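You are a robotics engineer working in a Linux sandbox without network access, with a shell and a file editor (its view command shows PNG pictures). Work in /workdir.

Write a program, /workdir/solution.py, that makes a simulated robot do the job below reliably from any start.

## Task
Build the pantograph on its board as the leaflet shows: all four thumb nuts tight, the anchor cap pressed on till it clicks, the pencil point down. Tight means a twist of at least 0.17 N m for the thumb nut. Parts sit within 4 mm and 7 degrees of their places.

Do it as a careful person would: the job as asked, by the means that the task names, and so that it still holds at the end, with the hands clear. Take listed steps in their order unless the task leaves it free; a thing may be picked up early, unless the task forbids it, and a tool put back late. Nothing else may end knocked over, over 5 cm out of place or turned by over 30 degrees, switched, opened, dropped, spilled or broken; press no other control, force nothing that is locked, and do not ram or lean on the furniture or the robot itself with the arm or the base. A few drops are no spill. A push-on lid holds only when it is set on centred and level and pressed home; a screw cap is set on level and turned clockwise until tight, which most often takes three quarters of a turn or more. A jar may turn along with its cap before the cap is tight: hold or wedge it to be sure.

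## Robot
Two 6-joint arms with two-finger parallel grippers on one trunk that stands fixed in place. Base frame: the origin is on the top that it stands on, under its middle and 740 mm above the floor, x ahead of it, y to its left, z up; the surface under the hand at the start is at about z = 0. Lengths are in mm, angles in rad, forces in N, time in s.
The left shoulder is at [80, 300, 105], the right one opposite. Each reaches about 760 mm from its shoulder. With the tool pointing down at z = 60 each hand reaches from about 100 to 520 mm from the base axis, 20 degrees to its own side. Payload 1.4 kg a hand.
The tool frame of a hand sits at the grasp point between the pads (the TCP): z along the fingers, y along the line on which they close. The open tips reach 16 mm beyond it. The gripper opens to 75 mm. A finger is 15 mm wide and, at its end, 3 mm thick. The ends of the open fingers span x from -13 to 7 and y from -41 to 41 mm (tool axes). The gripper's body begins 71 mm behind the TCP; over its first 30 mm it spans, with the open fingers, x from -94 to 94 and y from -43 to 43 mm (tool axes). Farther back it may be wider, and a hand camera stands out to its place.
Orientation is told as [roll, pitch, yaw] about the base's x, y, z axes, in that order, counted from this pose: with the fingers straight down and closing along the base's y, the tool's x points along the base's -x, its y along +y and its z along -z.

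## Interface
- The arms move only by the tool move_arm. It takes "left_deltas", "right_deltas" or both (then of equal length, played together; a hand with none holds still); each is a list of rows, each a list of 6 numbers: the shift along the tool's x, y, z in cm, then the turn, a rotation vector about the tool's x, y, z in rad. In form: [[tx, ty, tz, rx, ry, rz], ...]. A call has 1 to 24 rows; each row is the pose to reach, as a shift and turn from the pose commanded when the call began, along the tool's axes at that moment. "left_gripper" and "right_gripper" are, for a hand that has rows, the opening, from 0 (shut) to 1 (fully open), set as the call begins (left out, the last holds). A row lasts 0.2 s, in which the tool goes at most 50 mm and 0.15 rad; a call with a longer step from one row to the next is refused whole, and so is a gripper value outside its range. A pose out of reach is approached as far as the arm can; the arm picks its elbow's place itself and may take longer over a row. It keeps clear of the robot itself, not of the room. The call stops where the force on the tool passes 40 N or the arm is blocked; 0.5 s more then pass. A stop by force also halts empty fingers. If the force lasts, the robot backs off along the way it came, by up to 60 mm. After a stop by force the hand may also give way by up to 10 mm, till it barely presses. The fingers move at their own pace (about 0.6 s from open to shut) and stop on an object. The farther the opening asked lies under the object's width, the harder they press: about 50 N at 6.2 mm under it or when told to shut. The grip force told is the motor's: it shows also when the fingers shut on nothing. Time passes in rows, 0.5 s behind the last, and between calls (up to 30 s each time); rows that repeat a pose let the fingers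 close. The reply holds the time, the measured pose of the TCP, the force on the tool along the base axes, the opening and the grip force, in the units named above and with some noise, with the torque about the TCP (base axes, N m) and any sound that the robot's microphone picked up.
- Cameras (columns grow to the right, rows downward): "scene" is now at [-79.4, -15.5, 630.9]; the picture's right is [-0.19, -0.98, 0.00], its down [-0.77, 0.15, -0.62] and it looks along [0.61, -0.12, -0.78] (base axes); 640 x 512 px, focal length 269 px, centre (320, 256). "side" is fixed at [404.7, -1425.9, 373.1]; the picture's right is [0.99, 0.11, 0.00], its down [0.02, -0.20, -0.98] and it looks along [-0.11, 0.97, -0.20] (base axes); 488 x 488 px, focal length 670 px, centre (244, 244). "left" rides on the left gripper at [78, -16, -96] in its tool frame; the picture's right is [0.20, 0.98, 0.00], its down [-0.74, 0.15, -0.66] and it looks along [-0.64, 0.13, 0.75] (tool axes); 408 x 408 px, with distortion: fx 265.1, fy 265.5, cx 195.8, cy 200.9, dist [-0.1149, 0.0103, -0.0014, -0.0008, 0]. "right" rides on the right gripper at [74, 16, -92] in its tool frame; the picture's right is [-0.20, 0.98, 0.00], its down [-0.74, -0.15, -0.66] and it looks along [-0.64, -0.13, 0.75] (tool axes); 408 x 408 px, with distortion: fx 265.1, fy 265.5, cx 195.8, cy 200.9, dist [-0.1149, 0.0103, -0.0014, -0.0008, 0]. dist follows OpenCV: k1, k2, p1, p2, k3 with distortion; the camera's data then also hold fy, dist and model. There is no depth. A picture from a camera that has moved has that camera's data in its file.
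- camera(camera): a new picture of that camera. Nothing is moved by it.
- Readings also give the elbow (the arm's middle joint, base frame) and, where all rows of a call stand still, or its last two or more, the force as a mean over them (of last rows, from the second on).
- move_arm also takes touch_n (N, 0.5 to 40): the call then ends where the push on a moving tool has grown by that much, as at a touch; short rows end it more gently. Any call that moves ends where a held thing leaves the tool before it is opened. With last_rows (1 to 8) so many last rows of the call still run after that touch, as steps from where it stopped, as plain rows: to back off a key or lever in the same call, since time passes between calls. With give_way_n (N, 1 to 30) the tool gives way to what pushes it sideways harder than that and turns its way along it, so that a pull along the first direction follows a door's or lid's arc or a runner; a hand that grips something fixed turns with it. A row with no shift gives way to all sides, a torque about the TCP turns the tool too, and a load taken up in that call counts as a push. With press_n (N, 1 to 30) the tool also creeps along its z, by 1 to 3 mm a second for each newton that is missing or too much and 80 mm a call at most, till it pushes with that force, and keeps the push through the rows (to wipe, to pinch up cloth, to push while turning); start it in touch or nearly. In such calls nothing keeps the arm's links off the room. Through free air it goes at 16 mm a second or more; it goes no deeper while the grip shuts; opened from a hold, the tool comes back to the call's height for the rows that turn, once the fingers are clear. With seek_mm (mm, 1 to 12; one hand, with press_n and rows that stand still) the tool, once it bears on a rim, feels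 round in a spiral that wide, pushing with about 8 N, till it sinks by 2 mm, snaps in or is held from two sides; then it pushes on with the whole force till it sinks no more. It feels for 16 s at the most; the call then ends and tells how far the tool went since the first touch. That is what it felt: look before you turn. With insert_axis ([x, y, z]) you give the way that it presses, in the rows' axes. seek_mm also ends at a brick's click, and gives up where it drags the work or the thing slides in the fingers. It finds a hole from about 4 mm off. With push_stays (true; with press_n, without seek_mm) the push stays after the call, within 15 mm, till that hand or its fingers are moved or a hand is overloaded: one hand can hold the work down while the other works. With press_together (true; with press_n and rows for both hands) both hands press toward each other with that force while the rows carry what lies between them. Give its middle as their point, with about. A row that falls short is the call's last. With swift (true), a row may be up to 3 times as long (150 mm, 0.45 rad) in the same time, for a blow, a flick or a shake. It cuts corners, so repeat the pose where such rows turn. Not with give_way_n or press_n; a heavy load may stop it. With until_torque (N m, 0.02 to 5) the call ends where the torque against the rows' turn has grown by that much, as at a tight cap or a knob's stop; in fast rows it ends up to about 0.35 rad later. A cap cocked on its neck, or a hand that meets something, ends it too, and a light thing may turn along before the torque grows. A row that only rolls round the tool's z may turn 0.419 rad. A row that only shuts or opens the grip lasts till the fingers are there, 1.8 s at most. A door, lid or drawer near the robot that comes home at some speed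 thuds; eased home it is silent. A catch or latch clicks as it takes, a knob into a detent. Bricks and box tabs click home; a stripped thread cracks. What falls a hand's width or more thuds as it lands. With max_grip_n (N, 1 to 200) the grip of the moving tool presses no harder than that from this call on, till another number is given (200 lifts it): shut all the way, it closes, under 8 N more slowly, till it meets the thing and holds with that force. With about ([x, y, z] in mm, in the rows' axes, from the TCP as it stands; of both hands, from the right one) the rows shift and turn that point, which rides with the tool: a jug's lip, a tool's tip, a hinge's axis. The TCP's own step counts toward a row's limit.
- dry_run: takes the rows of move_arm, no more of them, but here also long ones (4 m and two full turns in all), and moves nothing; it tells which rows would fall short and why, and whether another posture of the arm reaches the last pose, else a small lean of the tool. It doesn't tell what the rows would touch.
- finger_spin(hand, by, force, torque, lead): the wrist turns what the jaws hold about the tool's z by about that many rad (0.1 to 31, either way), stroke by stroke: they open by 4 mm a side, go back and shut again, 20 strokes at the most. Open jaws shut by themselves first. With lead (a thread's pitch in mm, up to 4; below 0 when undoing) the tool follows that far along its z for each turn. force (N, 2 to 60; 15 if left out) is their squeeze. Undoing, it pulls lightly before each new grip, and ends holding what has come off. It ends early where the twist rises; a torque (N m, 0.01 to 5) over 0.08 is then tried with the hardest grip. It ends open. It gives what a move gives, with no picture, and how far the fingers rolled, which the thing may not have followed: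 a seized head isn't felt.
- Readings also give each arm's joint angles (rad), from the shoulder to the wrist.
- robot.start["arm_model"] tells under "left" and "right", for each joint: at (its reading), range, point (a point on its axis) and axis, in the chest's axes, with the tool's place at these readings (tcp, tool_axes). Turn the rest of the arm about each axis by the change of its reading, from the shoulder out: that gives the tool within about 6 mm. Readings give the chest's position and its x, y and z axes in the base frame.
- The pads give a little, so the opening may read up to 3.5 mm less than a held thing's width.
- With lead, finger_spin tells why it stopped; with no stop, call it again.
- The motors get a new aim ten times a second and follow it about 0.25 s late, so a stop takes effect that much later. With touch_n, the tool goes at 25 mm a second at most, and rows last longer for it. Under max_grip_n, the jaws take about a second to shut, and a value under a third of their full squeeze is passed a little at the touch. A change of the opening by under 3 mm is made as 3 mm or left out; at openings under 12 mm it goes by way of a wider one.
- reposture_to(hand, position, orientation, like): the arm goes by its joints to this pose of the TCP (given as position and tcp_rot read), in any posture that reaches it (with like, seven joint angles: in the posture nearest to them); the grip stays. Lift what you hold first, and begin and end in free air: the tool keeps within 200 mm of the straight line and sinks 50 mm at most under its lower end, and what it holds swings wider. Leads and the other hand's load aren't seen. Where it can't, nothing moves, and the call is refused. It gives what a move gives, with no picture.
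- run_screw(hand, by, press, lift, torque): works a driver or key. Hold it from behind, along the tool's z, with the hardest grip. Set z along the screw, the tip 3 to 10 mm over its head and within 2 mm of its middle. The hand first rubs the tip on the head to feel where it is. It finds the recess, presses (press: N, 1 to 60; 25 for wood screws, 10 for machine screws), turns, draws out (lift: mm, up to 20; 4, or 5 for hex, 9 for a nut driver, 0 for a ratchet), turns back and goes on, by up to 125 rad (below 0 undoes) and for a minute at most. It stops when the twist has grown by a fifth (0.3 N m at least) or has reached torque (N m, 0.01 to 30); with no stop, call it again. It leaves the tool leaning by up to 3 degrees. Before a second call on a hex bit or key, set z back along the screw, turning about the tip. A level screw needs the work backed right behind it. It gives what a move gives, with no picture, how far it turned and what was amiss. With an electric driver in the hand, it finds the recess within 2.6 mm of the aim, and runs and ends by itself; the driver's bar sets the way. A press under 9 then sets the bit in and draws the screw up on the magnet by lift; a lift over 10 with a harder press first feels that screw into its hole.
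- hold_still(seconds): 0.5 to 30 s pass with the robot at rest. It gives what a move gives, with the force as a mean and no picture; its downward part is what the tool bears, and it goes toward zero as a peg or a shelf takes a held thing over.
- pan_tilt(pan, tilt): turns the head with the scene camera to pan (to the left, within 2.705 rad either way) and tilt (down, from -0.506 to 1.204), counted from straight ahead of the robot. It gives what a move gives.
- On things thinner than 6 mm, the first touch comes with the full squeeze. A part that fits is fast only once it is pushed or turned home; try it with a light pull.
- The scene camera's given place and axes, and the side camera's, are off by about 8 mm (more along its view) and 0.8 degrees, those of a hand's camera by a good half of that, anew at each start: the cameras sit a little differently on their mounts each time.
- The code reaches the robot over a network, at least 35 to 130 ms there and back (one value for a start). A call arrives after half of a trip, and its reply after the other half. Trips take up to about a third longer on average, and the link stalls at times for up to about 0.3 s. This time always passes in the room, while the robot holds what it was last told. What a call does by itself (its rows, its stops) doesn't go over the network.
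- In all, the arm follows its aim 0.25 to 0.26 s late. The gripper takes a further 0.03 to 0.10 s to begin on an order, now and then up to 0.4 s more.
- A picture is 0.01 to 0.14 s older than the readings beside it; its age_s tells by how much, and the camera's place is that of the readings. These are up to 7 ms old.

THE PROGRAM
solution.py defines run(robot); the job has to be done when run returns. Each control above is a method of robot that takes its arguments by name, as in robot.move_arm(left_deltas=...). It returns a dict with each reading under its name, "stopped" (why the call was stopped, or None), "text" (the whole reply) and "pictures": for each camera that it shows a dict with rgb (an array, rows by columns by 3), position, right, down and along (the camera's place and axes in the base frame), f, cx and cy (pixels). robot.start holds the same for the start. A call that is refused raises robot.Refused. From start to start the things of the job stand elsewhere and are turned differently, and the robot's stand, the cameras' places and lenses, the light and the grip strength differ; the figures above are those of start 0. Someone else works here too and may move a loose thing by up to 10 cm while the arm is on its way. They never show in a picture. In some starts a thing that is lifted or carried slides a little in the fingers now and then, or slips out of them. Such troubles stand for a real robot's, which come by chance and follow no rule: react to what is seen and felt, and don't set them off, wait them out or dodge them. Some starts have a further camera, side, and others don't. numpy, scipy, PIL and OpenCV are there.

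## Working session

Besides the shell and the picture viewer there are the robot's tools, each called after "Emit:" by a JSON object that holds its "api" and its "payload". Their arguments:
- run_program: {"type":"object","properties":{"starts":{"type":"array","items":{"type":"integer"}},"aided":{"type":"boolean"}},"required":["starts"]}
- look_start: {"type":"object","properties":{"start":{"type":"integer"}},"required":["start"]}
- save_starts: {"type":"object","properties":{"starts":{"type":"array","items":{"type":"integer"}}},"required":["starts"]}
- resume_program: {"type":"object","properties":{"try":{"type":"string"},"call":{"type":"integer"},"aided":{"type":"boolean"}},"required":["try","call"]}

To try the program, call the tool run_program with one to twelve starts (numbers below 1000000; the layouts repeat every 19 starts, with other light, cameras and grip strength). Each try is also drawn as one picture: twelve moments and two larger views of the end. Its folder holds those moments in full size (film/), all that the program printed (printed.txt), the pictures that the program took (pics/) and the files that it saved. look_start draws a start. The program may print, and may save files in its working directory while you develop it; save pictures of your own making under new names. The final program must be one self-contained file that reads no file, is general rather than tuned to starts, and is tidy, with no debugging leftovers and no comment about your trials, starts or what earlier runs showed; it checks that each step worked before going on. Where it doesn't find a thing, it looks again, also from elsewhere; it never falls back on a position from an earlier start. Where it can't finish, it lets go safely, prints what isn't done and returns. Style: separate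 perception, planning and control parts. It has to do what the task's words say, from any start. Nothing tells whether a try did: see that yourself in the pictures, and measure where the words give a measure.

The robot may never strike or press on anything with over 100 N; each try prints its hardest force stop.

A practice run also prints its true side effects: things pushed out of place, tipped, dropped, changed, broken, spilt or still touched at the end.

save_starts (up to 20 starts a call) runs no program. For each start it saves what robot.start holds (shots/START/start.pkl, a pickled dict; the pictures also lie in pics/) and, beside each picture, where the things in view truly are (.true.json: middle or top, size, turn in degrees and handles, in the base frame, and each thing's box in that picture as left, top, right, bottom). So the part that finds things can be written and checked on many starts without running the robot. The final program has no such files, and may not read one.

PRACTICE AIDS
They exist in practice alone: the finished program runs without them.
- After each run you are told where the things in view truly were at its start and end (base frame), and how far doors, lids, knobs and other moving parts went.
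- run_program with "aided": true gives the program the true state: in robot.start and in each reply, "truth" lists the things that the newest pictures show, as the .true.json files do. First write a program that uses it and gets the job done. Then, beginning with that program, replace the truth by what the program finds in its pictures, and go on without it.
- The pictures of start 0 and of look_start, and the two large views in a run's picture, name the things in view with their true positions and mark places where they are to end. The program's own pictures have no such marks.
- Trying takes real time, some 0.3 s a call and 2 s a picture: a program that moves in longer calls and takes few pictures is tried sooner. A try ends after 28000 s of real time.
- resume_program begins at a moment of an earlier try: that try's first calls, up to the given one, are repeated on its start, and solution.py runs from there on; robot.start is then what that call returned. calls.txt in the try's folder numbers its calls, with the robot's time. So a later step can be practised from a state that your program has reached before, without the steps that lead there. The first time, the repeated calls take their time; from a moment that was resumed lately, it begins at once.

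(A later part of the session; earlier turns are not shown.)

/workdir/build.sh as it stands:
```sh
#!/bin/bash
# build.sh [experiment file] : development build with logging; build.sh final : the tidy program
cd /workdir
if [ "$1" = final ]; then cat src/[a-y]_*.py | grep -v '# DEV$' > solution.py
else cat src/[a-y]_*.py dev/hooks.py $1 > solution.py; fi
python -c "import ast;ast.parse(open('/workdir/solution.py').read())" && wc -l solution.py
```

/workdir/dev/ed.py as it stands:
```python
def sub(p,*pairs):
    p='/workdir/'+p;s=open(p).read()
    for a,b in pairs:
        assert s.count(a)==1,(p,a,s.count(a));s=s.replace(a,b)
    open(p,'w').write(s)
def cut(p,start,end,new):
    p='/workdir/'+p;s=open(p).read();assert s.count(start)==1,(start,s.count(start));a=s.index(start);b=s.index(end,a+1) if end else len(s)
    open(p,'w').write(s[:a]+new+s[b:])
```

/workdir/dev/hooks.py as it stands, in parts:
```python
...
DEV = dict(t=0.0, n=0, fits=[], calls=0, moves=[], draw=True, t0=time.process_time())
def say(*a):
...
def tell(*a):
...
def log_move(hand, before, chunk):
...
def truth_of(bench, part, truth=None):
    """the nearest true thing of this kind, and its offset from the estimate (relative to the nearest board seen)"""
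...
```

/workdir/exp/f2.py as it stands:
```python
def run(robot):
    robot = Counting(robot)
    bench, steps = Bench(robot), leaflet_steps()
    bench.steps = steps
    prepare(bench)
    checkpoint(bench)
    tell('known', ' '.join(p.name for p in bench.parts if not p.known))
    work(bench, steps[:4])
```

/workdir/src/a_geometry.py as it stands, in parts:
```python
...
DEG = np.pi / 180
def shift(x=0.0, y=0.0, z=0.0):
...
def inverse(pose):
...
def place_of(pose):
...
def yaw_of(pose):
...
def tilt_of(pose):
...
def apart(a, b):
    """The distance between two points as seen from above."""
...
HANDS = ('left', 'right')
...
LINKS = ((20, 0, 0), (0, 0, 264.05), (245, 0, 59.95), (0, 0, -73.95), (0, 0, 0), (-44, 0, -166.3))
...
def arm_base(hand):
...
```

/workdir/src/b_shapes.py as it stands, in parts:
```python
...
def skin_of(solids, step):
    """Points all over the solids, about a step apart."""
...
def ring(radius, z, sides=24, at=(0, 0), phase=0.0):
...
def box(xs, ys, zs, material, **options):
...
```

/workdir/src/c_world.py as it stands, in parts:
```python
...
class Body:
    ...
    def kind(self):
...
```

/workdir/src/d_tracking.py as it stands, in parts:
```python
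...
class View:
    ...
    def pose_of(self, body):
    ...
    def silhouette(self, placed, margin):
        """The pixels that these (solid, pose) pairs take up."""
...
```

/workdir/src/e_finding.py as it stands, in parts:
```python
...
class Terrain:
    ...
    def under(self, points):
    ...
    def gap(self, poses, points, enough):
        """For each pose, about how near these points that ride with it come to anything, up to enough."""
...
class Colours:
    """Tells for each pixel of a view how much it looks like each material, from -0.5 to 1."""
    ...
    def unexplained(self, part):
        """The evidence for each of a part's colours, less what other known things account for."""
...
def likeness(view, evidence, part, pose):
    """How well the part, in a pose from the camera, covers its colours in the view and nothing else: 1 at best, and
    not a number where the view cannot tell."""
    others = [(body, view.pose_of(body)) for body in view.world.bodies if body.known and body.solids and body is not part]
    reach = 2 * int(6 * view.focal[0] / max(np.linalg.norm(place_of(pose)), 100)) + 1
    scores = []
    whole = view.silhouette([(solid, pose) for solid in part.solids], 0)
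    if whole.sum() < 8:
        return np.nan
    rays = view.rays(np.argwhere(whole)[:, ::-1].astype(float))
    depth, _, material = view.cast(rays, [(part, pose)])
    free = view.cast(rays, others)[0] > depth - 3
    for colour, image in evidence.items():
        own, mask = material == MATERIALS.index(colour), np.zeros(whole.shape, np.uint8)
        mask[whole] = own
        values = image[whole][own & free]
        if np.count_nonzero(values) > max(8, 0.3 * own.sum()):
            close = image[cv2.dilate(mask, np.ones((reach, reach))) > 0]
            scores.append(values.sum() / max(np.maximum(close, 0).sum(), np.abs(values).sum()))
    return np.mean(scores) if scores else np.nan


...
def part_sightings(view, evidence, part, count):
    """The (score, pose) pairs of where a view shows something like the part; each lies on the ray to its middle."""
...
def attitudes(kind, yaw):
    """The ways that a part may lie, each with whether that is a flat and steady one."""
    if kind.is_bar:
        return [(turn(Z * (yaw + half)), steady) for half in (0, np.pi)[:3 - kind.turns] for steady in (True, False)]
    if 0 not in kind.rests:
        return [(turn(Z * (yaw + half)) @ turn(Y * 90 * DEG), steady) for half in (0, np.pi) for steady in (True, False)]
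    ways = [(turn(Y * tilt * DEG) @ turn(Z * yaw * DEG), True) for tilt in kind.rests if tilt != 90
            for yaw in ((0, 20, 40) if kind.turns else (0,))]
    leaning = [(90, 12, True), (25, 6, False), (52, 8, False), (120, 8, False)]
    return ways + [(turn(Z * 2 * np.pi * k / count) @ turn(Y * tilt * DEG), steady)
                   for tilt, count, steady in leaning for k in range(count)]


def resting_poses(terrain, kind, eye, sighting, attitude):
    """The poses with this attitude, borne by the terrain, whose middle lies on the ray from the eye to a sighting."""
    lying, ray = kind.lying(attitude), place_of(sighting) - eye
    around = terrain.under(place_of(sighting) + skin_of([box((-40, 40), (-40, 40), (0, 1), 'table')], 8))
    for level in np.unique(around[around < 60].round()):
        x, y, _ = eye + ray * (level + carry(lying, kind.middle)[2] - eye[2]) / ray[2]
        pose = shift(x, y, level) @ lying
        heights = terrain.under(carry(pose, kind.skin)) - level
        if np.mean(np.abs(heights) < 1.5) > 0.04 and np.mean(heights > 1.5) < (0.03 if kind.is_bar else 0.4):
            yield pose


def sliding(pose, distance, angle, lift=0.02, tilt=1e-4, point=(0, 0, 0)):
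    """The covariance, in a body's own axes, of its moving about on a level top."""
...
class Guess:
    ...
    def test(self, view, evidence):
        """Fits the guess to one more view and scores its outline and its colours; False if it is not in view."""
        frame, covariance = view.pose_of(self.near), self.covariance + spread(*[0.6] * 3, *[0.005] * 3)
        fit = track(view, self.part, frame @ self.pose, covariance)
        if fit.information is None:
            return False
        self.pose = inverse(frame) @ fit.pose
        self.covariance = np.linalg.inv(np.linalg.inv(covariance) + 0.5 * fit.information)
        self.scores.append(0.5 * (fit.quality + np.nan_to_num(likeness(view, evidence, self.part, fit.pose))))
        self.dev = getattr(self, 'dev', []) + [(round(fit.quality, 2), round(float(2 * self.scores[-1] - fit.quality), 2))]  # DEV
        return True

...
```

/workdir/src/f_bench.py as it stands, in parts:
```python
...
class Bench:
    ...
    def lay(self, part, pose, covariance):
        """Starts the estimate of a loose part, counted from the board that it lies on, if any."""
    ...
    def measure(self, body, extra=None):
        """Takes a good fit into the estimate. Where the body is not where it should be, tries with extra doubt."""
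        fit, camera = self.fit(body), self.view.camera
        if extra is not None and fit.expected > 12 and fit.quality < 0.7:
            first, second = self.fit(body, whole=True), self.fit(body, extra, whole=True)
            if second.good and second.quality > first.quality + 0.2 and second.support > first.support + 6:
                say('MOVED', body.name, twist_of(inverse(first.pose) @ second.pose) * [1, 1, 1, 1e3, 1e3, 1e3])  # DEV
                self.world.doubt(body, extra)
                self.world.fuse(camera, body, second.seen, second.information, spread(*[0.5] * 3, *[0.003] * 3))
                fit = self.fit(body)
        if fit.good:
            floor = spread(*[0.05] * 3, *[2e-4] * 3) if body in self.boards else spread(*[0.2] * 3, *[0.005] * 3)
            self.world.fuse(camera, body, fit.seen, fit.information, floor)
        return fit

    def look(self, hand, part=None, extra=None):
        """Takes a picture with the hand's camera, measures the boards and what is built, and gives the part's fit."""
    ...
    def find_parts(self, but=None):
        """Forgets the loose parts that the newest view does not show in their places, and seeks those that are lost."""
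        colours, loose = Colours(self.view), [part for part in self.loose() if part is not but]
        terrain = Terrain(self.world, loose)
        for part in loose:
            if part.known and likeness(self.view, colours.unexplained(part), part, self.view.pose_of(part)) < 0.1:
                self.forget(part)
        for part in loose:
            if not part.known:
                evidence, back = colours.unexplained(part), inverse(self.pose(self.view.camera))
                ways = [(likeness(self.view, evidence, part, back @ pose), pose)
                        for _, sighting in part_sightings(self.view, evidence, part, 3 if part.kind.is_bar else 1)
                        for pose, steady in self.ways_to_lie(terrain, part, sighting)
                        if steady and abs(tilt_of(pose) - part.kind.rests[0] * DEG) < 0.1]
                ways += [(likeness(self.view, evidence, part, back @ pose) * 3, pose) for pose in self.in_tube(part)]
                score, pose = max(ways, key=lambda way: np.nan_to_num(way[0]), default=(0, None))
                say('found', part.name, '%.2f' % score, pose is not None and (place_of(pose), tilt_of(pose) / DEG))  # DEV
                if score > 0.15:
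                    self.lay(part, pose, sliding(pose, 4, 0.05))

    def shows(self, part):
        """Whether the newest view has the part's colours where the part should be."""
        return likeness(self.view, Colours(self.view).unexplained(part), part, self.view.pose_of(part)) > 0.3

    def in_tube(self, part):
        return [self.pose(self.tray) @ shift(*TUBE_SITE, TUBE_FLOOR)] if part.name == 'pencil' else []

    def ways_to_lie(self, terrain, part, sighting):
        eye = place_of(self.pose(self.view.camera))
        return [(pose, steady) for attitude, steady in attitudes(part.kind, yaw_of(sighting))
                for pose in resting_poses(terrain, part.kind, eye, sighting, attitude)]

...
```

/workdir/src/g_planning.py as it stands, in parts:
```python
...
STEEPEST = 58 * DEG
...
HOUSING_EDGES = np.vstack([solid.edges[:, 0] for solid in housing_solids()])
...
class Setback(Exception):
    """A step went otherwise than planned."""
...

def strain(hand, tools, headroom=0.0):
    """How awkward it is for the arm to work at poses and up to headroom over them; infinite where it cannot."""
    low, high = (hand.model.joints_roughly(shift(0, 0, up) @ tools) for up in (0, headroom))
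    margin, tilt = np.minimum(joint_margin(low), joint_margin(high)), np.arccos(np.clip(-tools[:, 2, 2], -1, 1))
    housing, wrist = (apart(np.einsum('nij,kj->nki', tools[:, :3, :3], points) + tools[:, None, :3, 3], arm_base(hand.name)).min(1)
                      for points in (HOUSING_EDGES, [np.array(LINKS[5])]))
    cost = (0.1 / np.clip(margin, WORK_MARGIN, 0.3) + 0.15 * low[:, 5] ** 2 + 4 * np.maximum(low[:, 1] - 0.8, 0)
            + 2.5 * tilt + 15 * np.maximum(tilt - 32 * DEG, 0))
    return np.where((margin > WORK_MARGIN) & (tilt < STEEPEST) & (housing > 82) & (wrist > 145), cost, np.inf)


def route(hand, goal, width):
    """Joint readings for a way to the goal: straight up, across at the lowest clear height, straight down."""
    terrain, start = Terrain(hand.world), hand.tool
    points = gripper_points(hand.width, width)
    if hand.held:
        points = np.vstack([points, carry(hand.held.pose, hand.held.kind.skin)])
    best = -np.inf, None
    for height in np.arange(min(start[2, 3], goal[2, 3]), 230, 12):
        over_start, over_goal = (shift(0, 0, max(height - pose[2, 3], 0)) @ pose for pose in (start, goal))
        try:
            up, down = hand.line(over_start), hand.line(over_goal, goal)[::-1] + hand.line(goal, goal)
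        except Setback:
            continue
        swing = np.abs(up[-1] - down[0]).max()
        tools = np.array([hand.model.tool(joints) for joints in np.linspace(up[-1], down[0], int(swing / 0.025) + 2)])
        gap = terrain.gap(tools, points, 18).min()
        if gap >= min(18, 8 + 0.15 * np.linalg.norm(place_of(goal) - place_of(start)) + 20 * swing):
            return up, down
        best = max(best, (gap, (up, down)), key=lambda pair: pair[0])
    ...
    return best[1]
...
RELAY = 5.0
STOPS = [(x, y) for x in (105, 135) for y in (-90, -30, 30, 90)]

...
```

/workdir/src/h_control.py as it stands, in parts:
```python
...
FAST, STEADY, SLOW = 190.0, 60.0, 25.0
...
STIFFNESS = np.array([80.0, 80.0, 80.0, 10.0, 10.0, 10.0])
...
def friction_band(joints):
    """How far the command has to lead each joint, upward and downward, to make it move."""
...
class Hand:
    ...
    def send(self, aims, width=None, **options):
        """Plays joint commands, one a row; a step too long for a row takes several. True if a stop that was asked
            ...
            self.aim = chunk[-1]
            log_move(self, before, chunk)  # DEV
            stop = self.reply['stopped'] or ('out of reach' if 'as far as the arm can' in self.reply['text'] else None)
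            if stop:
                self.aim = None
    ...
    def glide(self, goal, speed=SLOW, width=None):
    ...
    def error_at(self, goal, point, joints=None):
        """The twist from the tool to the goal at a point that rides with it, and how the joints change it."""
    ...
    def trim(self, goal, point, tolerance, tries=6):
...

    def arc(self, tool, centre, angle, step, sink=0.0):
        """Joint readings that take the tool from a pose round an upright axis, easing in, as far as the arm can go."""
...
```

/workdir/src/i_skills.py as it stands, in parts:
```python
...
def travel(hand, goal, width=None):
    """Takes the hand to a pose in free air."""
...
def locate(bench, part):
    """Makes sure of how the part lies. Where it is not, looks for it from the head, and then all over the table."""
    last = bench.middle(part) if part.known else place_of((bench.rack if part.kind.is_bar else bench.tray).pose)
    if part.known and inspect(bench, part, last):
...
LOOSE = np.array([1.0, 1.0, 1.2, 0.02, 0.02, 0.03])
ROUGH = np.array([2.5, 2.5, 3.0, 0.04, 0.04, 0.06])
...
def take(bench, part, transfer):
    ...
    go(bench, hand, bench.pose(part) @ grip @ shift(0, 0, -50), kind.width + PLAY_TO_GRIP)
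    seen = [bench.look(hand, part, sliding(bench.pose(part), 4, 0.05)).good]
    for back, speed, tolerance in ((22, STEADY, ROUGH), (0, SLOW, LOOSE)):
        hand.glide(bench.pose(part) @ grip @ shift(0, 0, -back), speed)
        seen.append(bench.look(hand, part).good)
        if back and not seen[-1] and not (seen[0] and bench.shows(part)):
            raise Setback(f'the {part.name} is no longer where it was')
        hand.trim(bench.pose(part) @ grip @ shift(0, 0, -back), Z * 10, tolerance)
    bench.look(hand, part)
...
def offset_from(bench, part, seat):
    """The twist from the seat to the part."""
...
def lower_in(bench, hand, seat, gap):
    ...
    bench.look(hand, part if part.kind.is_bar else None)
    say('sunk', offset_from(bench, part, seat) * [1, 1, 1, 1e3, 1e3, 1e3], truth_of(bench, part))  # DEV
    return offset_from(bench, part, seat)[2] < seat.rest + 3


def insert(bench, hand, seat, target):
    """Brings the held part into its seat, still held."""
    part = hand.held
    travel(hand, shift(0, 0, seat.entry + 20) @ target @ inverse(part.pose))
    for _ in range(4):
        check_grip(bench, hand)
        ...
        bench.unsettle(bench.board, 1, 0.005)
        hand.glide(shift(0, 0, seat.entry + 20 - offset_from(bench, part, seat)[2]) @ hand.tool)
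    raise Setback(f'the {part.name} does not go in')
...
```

```bash
cd /workdir/dev && cat > t.py <<'E'
from ed import *
sub('src/e_finding.py',
("""    scores = []
    whole = view.silhouette([(solid, pose) for solid in part.solids], 0)
""","""    whole, scores = view.silhouette([(solid, pose) for solid in part.solids], 0), []
"""),
("np.nan_to_num(likeness(view, evidence, self.part, fit.pose))))","np.nan_to_num(likeness(view, evidence, self.part, fit.pose), nan=0.4)))"))
sub('src/f_bench.py',
("""                ways += [(likeness(self.view, evidence, part, back @ pose) * 3, pose) for pose in self.in_tube(part)]
""","""                ways += [(max(0.3, 3 * np.nan_to_num(likeness(self.view, evidence, part, back @ pose), nan=1)), pose)
                         for pose in self.in_tube(part)]
"""),
("""        \"\"\"Whether the newest view has the part's colours where the part should be.\"\"\"
        return likeness(self.view, Colours(self.view).unexplained(part), part, self.view.pose_of(part)) > 0.3
""","""        \"\"\"Whether the newest view has the part's colours where the part should be, or cannot tell.\"\"\"
        return not likeness(self.view, Colours(self.view).unexplained(part), part, self.view.pose_of(part)) < 0.3
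"""),
("""            if second.good and second.quality > first.quality + 0.2 and second.support > first.support + 6:""",
"""            if second.quality > max(first.quality + 0.2, 0.72) and second.support > first.support + 6:"""))
sub('src/g_planning.py',
("""    housing, wrist = (apart(np.einsum('nij,kj->nki', tools[:, :3, :3], points) + tools[:, None, :3, 3], arm_base(hand.name)).min(1)
                      for points in (HOUSING_EDGES, [np.array(LINKS[5])]))
""",""),
("(tilt < STEEPEST) & (housing > 82) & (wrist > 145), cost","(tilt < STEEPEST) & clear_of_robot(tools), cost"),
("def strain(","""def clear_of_robot(tools):
    \"\"\"For each pose, whether the gripper's housing and the wrist keep away from the mast and the arms' feet.\"\"\"
    housing, wrist = (np.einsum('nij,kj->nki', tools[:, :3, :3], points) + tools[:, None, :3, 3]
                      for points in (HOUSING_EDGES, [LINKS[5]]))
    posts = [((-10, 0), 72, 128)] + [(arm_base(hand), 90, 153) for hand in HANDS]
    return np.all([(apart(housing, post).min(1) > near) & (apart(wrist, post)[:, 0] > far) for post, near, far in posts], 0)


def strain("""),
("""        gap = terrain.gap(tools, points, 18).min()
""","""        gap = min(terrain.gap(tools, points, 18).min(), 18 if clear_of_robot(tools[1:-1]).all() else 5)
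"""),
("for x in (105, 135) for y","for x in (115, 145) for y"))
sub('src/h_control.py',
("""    def arc(self""","""    def wiggle(self, point, force):
        \"\"\"Bears down at a point of the tool while the wrist circles a little, so that a part finds its hole.\"\"\"
        start, rates = self.joints, self.error_at(self.tool, point)[1][2] / 1000
        angles = np.arange(16) * np.pi / 3.5
        swings = np.minimum(np.minimum(0.5 + angles / 12, 1.3), (angles[-1] - angles) / 2)[:, None] * friction_band(start)[0]
        self.send(start - rates * force / STIFFNESS + 1.6 * swings * np.c_[np.zeros((16, 3)), np.cos(angles), np.sin(angles),
                                                                            np.cos(angles / 2)])

    def arc(self"""),
("""            log_move(self, before, chunk)  # DEV
""","""            log_move(self, before, chunk)  # DEV
            if 'as far as the arm can' in self.reply['text']: say('SHORT', self.reply['text'][:400], chunk[-1])  # DEV
"""))
sub('src/i_skills.py',
("""    seen = [bench.look(hand, part, sliding(bench.pose(part), 4, 0.05)).good]
    for back, speed, tolerance in ((22, STEADY, ROUGH), (0, SLOW, LOOSE)):
        hand.glide(bench.pose(part) @ grip @ shift(0, 0, -back), speed)
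        seen.append(bench.look(hand, part).good)
        if back and not seen[-1] and not (seen[0] and bench.shows(part)):
            raise Setback(f'the {part.name} is no longer where it was')
        hand.trim(""","""    fit = bench.look(hand, part, sliding(bench.pose(part), 4, 0.05))
    for back, speed, tolerance in ((22, STEADY, ROUGH), (0, SLOW, LOOSE)):
        if not fit.good and not bench.shows(part):
            raise Setback(f'the {part.name} is no longer where it was')
        hand.glide(bench.pose(part) @ grip @ shift(0, 0, -back), speed)
        fit = bench.look(hand, part)
        hand.trim("""),
("""    say('sunk', offset_from(bench, part, seat) * [1, 1, 1, 1e3, 1e3, 1e3], truth_of(bench, part))  # DEV
    return offset_from(bench, part, seat)[2] < seat.rest + 3
""","""    say('sunk', offset_from(bench, part, seat) * [1, 1, 1, 1e3, 1e3, 1e3], truth_of(bench, part))  # DEV
    if offset_from(bench, part, seat)[2] > seat.rest + 2.5:
        hand.wiggle(point, 4)
        bench.look(hand, part if part.kind.is_bar else None)
        say('WIGGLED', offset_from(bench, part, seat) * [1, 1, 1, 1e3, 1e3, 1e3], truth_of(bench, part))  # DEV
    return offset_from(bench, part, seat)[2] < seat.rest + 2.5
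"""),
("""    travel(hand, shift(0, 0, seat.entry + 20) @ target @ inverse(part.pose))
""","""    hover = max(seat.entry + 20, 42 if part.kind.turns == 6 else 0)
    travel(hand, shift(0, 0, hover) @ target @ inverse(part.pose))
"""),
("shift(0, 0, seat.entry + 20 - offset_from","shift(0, 0, hover - offset_from"))
E
python t.py; cd ..; sed -i 's/steps\[:4\]/steps[:8]/' exp/f2.py; ./build.sh exp/f2.py; cd dev; python s3.py 25 34 37 33 22 27 | cut -c1-400
```

```text
2271 solution.py
25 15s pant [-6. -3.] 0.0 | bar  [-8. -8.] 0.2 | pencil [  78.6 -861.9] low 4.0/0.0 tilt 1/90 | thumb nut [ 3.8 -5.1] low 0.0/0.0 tilt 180/0
34 12s pant [ 0. -8.] -0.5 | bar  [  2. -13.] -1.1 | plain long bar [2.3 8.6] low 26.0/26.0 tilt 0/0 | black pivot [  14.  -747.4] low 13.0/0.0 tilt 0/0 | thumb nut MISSING
37 12s pant [18.  2.] -0.1 | pivo [15.  6.] 0.2 | socket bar [-8.2 -1.7] low 26.0/26.0 tilt 0/0 | black pivot [ 6.8 -3.3] low 0.0/0.0 tilt 0/0 | black pivot MISSING | thumb nut [ 6.7 -2.2] low 18.0/18.0 tilt 0/0 | thumb nut [ 6.3 -3.6] low 17.0/18.0 tilt 7/0
33 12s pant [5. 0.] -0.3 | pivo [4. 4.] 0.1 | black pivot [  -9.8 -731.7] low 13.0/0.0 tilt 0/0 | thumb nut [ 0.4 -1.8] low -5.0/0.0 tilt 90/0 | thumb nut [-3.3  2.2] low -6.0/0.0 tilt 53/0
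22 11s pant [2. 1.] 0.2 | leaf [22.  2.] 0.0 | pencil [  52.4 -853.6] low 4.0/18.0 tilt 1/90 | thumb nut [-1.   0.6] low -6.0/0.0 tilt 52/0
27 11s pant [ 3. -2.] -0.4 | pivo [ 3. -1.] 0.1 | socket bar [-7.1 -0.8] low 26.0/26.0 tilt 0/0 | black pivot [  -1.4 -733.7] low 13.0/0.0 tilt 0/0 | thumb nut MISSING
```

```bash
cd /workdir/dev && cat > t.py <<'E'
from ed import *
cut('src/f_bench.py',"        for part in loose:\n            if not part.known:\n                evidence, back","    def shows(self",
"""        for part in loose:
            if not part.known:
                self.find(part, colours.unexplained(part), terrain)

    def find(self, part, evidence, terrain):
        \"\"\"Lays a part where it best fits the newest view, lying in its usual way; a place far from its board counts less.\"\"\"
        def score(pose):
            return likeness(self.view, evidence, part, inverse(self.pose(self.view.camera)) @ pose)

        poses = [pose for _, sighting in part_sightings(self.view, evidence, part, 3)
                 for pose, steady in self.ways_to_lie(terrain, part, sighting)
                 if steady and abs(tilt_of(pose) - part.kind.rests[0] * DEG) < 0.1]
        ways = [(np.nan_to_num(score(pose)) * np.interp(apart(place_of(pose), self.home(part)), (350, 600), (1, 0.15)), pose)
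                for pose in poses]
        ways += [(max(0.3, 3 * np.nan_to_num(score(pose), nan=1)), pose) for pose in self.in_tube(part)]
        best, pose = max(ways, key=lambda way: way[0], default=(0, None))
        say('found', part.name, '%.2f' % best, pose is not None and (place_of(pose), tilt_of(pose) / DEG))  # DEV
        if best > 0.15:
            self.lay(part, pose, sliding(pose, 4, 0.05))

    def home(self, part):
        return place_of((self.rack if part.kind.is_bar else self.tray).pose)

""")
sub('src/i_skills.py',("place_of((bench.rack if part.kind.is_bar else bench.tray).pose)","bench.home(part)"))
E
python t.py; cd ..; ./build.sh exp/f2.py; cd dev; python s3.py 25 34 37 33 22 27 | cut -c1-400
```

```text
2280 solution.py
25 26s pant [-6. -3.] 0.0 | bar  [-8. -8.] 0.2 | thumb nut [ 3.8 -5.1] low 0.0/0.0 tilt 180/0
34 24s pant [ 0. -8.] -0.5 | bar  [  2. -13.] -1.1 | plain long bar [2.3 8.6] low 26.0/26.0 tilt 0/0 | black pivot MISSING | thumb nut MISSING
37 21s pant [18.  2.] -0.1 | pivo [15.  6.] 0.2 | socket bar [-8.2 -1.7] low 26.0/26.0 tilt 0/0 | black pivot [ 6.8 -3.3] low 0.0/0.0 tilt 0/0 | black pivot MISSING | thumb nut [ 6.3 -3.6] low 17.0/18.0 tilt 7/0 | thumb nut [ 6.7 -2.2] low 18.0/18.0 tilt 0/0
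33 21s pant [5. 0.] -0.3 | pivo [4. 4.] 0.1 | black pivot MISSING | thumb nut [ 0.4 -1.8] low -5.0/0.0 tilt 90/0 | thumb nut [-3.3  2.2] low -6.0/0.0 tilt 53/0
22 23s pant [2. 1.] 0.2 | leaf [22.  2.] 0.0 | black pivot MISSING | thumb nut [-1.   0.6] low -6.0/0.0 tilt 52/0
27 25s pant [ 3. -2.] -0.4 | pivo [ 3. -1.] 0.1 | socket bar [-7.1 -0.8] low 26.0/26.0 tilt 0/0 | thumb nut MISSING
```

```bash
cd /workdir/dev && cat > t.py <<'E'
from ed import *
sub('src/e_finding.py',
("""    around = terrain.under(place_of(sighting) + skin_of([box((-40, 40), (-40, 40), (0, 1), 'table')], 8))
""","""    around = terrain.under(place_of(sighting) + np.vstack([ring(radius, 0) for radius in range(0, 49, 8)]))
"""))
sub('src/f_bench.py',
("""                 for pose, steady in self.ways_to_lie(terrain, part, sighting)
                 if steady and abs(tilt_of(pose) - part.kind.rests[0] * DEG) < 0.1]
""","""                 for pose, _ in self.ways_to_lie(terrain, part, sighting, 2 if part.name == 'socket bar' else 1)]
"""),
("""    def ways_to_lie(self, terrain, part, sighting):
        eye = place_of(self.pose(self.view.camera))
        return [(pose, steady) for attitude, steady in attitudes(part.kind, yaw_of(sighting))
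""","""    def ways_to_lie(self, terrain, part, sighting, most=None):
        eye = place_of(self.pose(self.view.camera))
        return [(pose, steady) for attitude, steady in attitudes(part.kind, yaw_of(sighting))[:most]
"""))
sub('src/e_finding.py',
("""    \"\"\"The ways that a part may lie, each with whether that is a flat and steady one.\"\"\"""","""    \"\"\"The ways that a part may lie, the usual ones first, each with whether that is a flat and steady one.\"\"\""""),
("for half in (0, np.pi)[:3 - kind.turns] for steady in (True, False)]","for steady in (True, False) for half in (0, np.pi)[:3 - kind.turns]]"),
("for half in (0, np.pi) for steady in (True, False)]","for steady in (True, False) for half in (0, np.pi)]"))
E
python t.py; python -m cProfile -s cumtime s3.py 25 2>&1 | head -32 | cut -c1-150
```

```text
25 6s pant [-6. -3.] 0.0 | bar  [-8. -8.] 0.2 | thumb nut [ 3.8 -5.1] low 0.0/0.0 tilt 180/0
         1050334 function calls (1022020 primitive calls) in 8.460 seconds

   Ordered by: cumulative time

   ncalls  tottime  percall  cumtime  percall filename:lineno(function)
    522/1    0.010    0.000    8.462    8.462 {built-in method builtins.exec}
        1    0.001    0.001    8.462    8.462 s3.py:1(<module>)
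        1    0.000    0.000    6.223    6.223 f_bench.py:111(survey)
        1    0.000    0.000    5.433    5.433 f_bench.py:146(find_parts)
       14    0.002    0.000    5.067    0.362 f_bench.py:157(find)
       16    0.229    0.014    4.847    0.303 e_finding.py:139(sightings)
       14    0.009    0.001    4.704    0.336 e_finding.py:166(part_sightings)
      828    0.018    0.000    3.820    0.005 e_finding.py:153(<genexpr>)
      552    3.781    0.007    3.781    0.007 {filter2D}
       71    0.005    0.000    1.951    0.027 __init__.py:1(<module>)
        1    0.000    0.000    1.155    1.155 b_shapes.py:1(<module>)
       12    0.907    0.076    1.097    0.091 b_shapes.py:63(skin_of)
        8    0.001    0.000    1.041    0.130 b_shapes.py:199(__init__)
    627/4    0.004    0.000    0.689    0.172 <frozen importlib._bootstrap>:1349(_find_and_load)
    625/4    0.003    0.000    0.689    0.172 <frozen importlib._bootstrap>:1304(_find_and_load_unlocked)
    598/5    0.003    0.000    0.688    0.138 <frozen importlib._bootstrap>:911(_load_unlocked)
    488/5    0.002    0.000    0.688    0.138 <frozen importlib._bootstrap_external>:1017(exec_module)
   1468/9    0.010    0.000    0.687    0.076 <frozen importlib._bootstrap>:480(_call_with_frames_removed)
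        1    0.000    0.000    0.685    0.685 a_geometry.py:1(<module>)
        1    0.000    0.000    0.647    0.647 f_bench.py:122(find_boards)
     6892    0.616    0.000    0.616    0.000 {method 'reduce' of 'numpy.ufunc' objects}
   499/98    0.001    0.000    0.371    0.004 {built-in method builtins.__import__}
        1    0.000    0.000    0.363    0.363 _optimize.py:1(<module>)
  551/279    0.002    0.000    0.361    0.001 <frozen importlib._bootstrap>:1398(_handle_fromlist)
        7    0.000    0.000    0.296    0.042 f_bench.py:64(fit)
        7    0.000    0.000    0.292    0.042 d_tracking.py:225(track)
```

```bash
cd /workdir && ./build.sh exp/f2.py
```

```text
2279 solution.py
```

Emit:
{"api": "run_program", "payload": {"starts": [3,5,12,17], "aided": true}}

```text
start 3: the program ran to its end; ended at 721 s after 425 calls; force stops 0; side effects: none; picture: runs/030_start3/film.png
truly, at the start (base frame, mm): pantograph board middle [280.0, 183.0, 23.0], turned -87.0 degrees; pivot middle [304.0, -69.0, 34.0], turned -96.0 degrees; pivot middle [409.0, -215.0, 21.0], turned 145.0 degrees; pivot middle [293.0, -180.0, 34.0], turned -96.0 degrees; tracer pivot middle [287.0, -236.0, 34.0], turned -96.0 degrees; plain long bar middle [369.0, 540.0, 30.0], turned -87.0 degrees; socket bar middle [313.0, 537.0, 37.0], turned -87.0 degrees; short bar middle [257.0, 533.0, 30.0], turned -87.0 degrees; short bar middle [202.0, 530.0, 30.0], turned -87.0 degrees; thick pencil middle [363.0, -188.0, 44.0], turned -96.0 degrees; thumb nut middle [238.0, -41.0, 25.0], turned 129.0 degrees; thumb nut middle [253.0, -167.0, 25.0], turned -90.0 degrees; thumb nut middle [349.0, -274.0, 25.0], turned -152.0 degrees; thumb nut middle [202.0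, -273.0, 11.0], turned 179.0 degrees; anchor cap middle [250.0, -281.0, 9.0], turned 56.0 degrees; leaflet middle [546.0, 186.0, 133.0], turned -86.0 degrees
truly, at the end (base frame, mm): pantograph board middle [280.0, 183.0, 23.0], turned -87.0 degrees; pivot middle [352.0, 187.0, 32.0], turned 33.0 degrees; pivot middle [288.0, 116.0, 32.0], turned 93.0 degrees; pivot middle [282.0, 250.0, 32.0], turned -87.0 degrees; tracer pivot middle [218.0, 180.0, 32.0], turned -87.0 degrees; plain long bar middle [281.0, 249.0, 41.0], turned -132.0 degrees; socket bar middle [288.0, 116.0, 48.0], turned -132.0 degrees; short bar middle [253.0, 148.0, 33.0], turned 138.0 degrees; short bar middle [316.0, 218.0, 33.0], turned 138.0 degrees; thick pencil middle [363.0, -188.0, 44.0], turned -96.0 degrees; thumb nut middle [238.0, -41.0, 25.0], turned 129.0 degrees; thumb nut middle [253.0, -167.0, 25.0], turned -90.0 degrees; thumb nut middle [349.0, -274.0, 25.0], turned -152.0 degrees; thumb nut middle [202.0, -273.0, 11.0], turned 179.0 degrees; anchor cap middle [250.0, -281.0, 9.0], turned 56.0 degrees; leaflet middle [546.0, 186.0, 133.0], turned -86.0 degrees
61 known 
110 SETBACK the pivot in the left pocket the black pivot is no longer where it was
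199 DONE the pivot in the left pocket 1
245 DONE the pivot in the top pocket 0
308 DONE the pivot in the right pocket 0
352 DONE the pivot in the tracer pocket 0
419 SETBACK the plain long bar from the anchor to the top place the grip has missed
470 SETBACK the plain long bar from the anchor to the top place the grip has missed
522 SETBACK the plain long bar from the anchor to the top place the grip has missed
578 DONE the plain long bar from the anchor to the top place 3
629 DONE the short bar from the tracer to the right place 0
674 DONE the socket bar from the top to the pencil place 0
721 DONE the short bar from the left to the tracer place 0

start 5: the program ran to its end; ended at 591 s after 349 calls; force stops 0; side effects: none; picture: runs/030_start5/film.png
truly, at the start (base frame, mm): pantograph board middle [376.0, 142.0, 23.0], turned -91.0 degrees; pivot middle [380.0, -101.0, 34.0], turned -90.0 degrees; pivot middle [497.0, -220.0, 21.0], turned -39.0 degrees; pivot middle [339.0, -315.0, 21.0], turned 30.0 degrees; tracer pivot middle [380.0, -269.0, 34.0], turned -90.0 degrees; plain long bar middle [420.0, 475.0, 30.0], turned -92.0 degrees; socket bar middle [364.0, 477.0, 37.0], turned -92.0 degrees; short bar middle [308.0, 479.0, 30.0], turned -92.0 degrees; short bar middle [252.0, 480.0, 30.0], turned -92.0 degrees; thick pencil middle [451.0, -214.0, 44.0], turned -90.0 degrees; thumb nut middle [283.0, -89.0, 25.0], turned -32.0 degrees; thumb nut middle [388.0, -179.0, 25.0], turned -95.0 degrees; thumb nut middle [443.0, -90.0, 25.0], turned -146.0 degrees; thumb nut middle [483.0, -273.0, 25.0], turned -147.0 degrees; anchor cap middle [317.0, -205.0, 27.0], turned 39.0 degrees; bar board middle [336.0, 478.0, 13.0],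 turned -92.0 degrees
truly, at the end (base frame, mm): pantograph board middle [376.0, 142.0, 23.0], turned -91.0 degrees; pivot middle [448.0, 141.0, 32.0], turned -31.0 degrees; pivot middle [380.0, 75.0, 32.0], turned -151.0 degrees; pivot middle [382.0, 209.0, 32.0], turned -151.0 degrees; tracer pivot middle [314.0, 143.0, 32.0], turned -91.0 degrees; plain long bar middle [382.0, 209.0, 33.0], turned 134.0 degrees; socket bar middle [379.0, 75.0, 48.0], turned -136.0 degrees; short bar middle [347.0, 108.0, 33.0], turned 134.0 degrees; short bar middle [347.0, 176.0, 41.0], turned -136.0 degrees; thick pencil middle [450.0, -214.0, 44.0], turned -90.0 degrees; thumb nut middle [283.0, -89.0, 25.0], turned -32.0 degrees; thumb nut middle [388.0, -179.0, 25.0], turned -95.0 degrees; thumb nut middle [443.0, -90.0, 25.0], turned -146.0 degrees; thumb nut middle [483.0, -273.0, 25.0], turned -147.0 degrees; anchor cap middle [317.0, -205.0, 27.0], turned 39.0 degrees; leaflet middle [602.0, 77.0, 133.0], turned -90.0 degrees
60 known 
166 DONE the pivot in the left pocket 0
233 DONE the pivot in the top pocket 0
319 DONE the pivot in the right pocket 0
373 DONE the pivot in the tracer pocket 0
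439 DONE the plain long bar from the anchor to the top place 0
489 DONE the short bar from the tracer to the right place 0
542 DONE the socket bar from the top to the pencil place 0
591 DONE the short bar from the left to the tracer place 0

start 12: the program ran to its end; ended at 517 s after 337 calls; force stops 0; side effects: none; picture: runs/030_start12/film.png
truly, at the start (base frame, mm): pantograph board middle [346.0, -67.0, 23.0], turned -90.0 degrees; pivot middle [356.0, -306.0, 34.0], turned -94.0 degrees; pivot middle [280.0, -520.0, 21.0], turned -69.0 degrees; pivot middle [348.0, -418.0, 34.0], turned -94.0 degrees; tracer pivot middle [345.0, -474.0, 34.0], turned -94.0 degrees; plain long bar middle [427.0, 270.0, 30.0], turned -80.0 degrees; socket bar middle [372.0, 261.0, 37.0], turned -80.0 degrees; short bar middle [317.0, 251.0, 30.0], turned -80.0 degrees; short bar middle [262.0, 242.0, 30.0], turned -80.0 degrees; thick pencil middle [419.0, -423.0, 44.0], turned -94.0 degrees; thumb nut middle [233.0, -303.0, 12.0], turned -92.0 degrees; thumb nut middle [457.0, -513.0, 11.0], turned -68.0 degrees; thumb nut middle [250.0, -414.0, 25.0], turned 46.0 degrees; thumb nut middle [296.0, -475.0, 25.0], turned -70.0 degrees; anchor cap middle [394.0, -347.0, 27.0], turned 99.0 degrees; bar board middle [344.0, 256.0, 13.0], turned -80.0 degrees
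truly, at the end (base frame, mm): pantograph board middle [346.0, -67.0, 23.0], turned -90.0 degrees; pivot middle [352.0, -134.0, 32.0], turned -90.0 degrees; pivot middle [351.0, 0.0, 32.0], turned -30.0 degrees; pivot middle [419.0, -66.0, 32.0], turned -90.0 degrees; tracer pivot middle [284.0, -68.0, 32.0], turned -30.0 degrees; plain long bar middle [351.0, 1.0, 33.0], turned -44.0 degrees; socket bar middle [352.0, -134.0, 48.0], turned -135.0 degrees; short bar middle [319.0, -101.0, 33.0], turned -44.0 degrees; short bar middle [317.0, -34.0, 41.0], turned -135.0 degrees; thick pencil middle [419.0, -423.0, 44.0], turned -94.0 degrees; thumb nut middle [233.0, -303.0, 12.0], turned -92.0 degrees; thumb nut middle [457.0, -513.0, 11.0], turned -68.0 degrees; thumb nut middle [250.0, -414.0, 25.0], turned 46.0 degrees; thumb nut middle [296.0, -475.0, 25.0], turned -70.0 degrees; anchor cap middle [394.0, -347.0, 27.0], turned 99.0 degrees; leaflet middle [604.0, -131.0, 133.0], turned -90.0 degrees
58 known black pivot
109 DONE the pivot in the left pocket 0
152 DONE the pivot in the top pocket 0
192 DONE the pivot in the right pocket 0
233 DONE the pivot in the tracer pocket 0
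297 DONE the plain long bar from the anchor to the top place 0
348 DONE the short bar from the tracer to the right place 0
457 DONE the socket bar from the top to the pencil place 0
516 DONE the short bar from the left to the tracer place 0

start 17: the program ran to its end; ended at 598 s after 383 calls; force stops 0; side effects: none; picture: runs/030_start17/film.png
truly, at the start (base frame, mm): pantograph board middle [384.0, -16.0, 23.0], turned -90.0 degrees; pivot middle [241.0, -250.0, 21.0], turned 88.0 degrees; pivot middle [492.0, -278.0, 21.0], turned -157.0 degrees; pivot middle [366.0, -349.0, 34.0], turned -90.0 degrees; tracer pivot middle [366.0, -405.0, 34.0], turned -90.0 degrees; plain long bar middle [431.0, 339.0, 30.0], turned -73.0 degrees; socket bar middle [377.0, 322.0, 37.0], turned -73.0 degrees; short bar middle [324.0, 306.0, 30.0], turned -73.0 degrees; short bar middle [270.0, 290.0, 30.0], turned -73.0 degrees; thick pencil middle [437.0, -349.0, 44.0], turned -90.0 degrees; thumb nut middle [382.0, -231.0, 25.0], turned 75.0 degrees; thumb nut middle [280.0, -465.0, 7.0], turned -43.0 degrees; thumb nut middle [492.0, -393.0, 7.0], turned 83.0 degrees; thumb nut middle [376.0, -290.0, 25.0], turned -55.0 degrees; anchor cap middle [486.0, -244.0, 9.0], turned 96.0 degrees; bar board middle [350.0, 314.0, 13.0], turned -73.0 degrees
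truly, at the end (base frame, mm): pantograph board middle [384.0, -16.0, 23.0], turned -90.0 degrees; pivot middle [389.0, -83.0, 32.0], turned 90.0 degrees; pivot middle [389.0, 51.0, 32.0], turned -148.0 degrees; pivot middle [456.0, -16.0, 32.0], turned 150.0 degrees; tracer pivot middle [321.0, -16.0, 32.0], turned -31.0 degrees; plain long bar middle [389.0, 51.0, 33.0], turned -45.0 degrees; socket bar middle [388.0, -83.0, 48.0], turned -135.0 degrees; short bar middle [355.0, -49.0, 33.0], turned -45.0 degrees; short bar middle [354.0, 18.0, 41.0], turned 45.0 degrees; thick pencil middle [436.0, -350.0, 44.0], turned -90.0 degrees; thumb nut middle [382.0, -231.0, 25.0], turned 75.0 degrees; thumb nut middle [280.0, -465.0, 7.0], turned -43.0 degrees; thumb nut middle [492.0, -393.0, 7.0], turned 83.0 degrees; thumb nut middle [376.0, -290.0, 25.0], turned -55.0 degrees; anchor cap middle [486.0, -244.0, 9.0], turned 96.0 degrees; leaflet middle [610.0, -20.0, 133.0], turned -90.0 degrees
53 known 
105 DONE the pivot in the left pocket 0
165 DONE the pivot in the top pocket 0
242 DONE the pivot in the right pocket 0
289 DONE the pivot in the tracer pocket 0
350 DONE the plain long bar from the anchor to the top place 0
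412 DONE the short bar from the tracer to the right place 0
448 SETBACK the socket bar from the top to the pencil place the left arm was stopped: stopped in row 18 (left hand): the held thing left the tool; the commanded pose is now the measured one
533 DONE the socket bar from the top to the pencil place 1
598 DONE the short bar from the left to the tracer place 0
```

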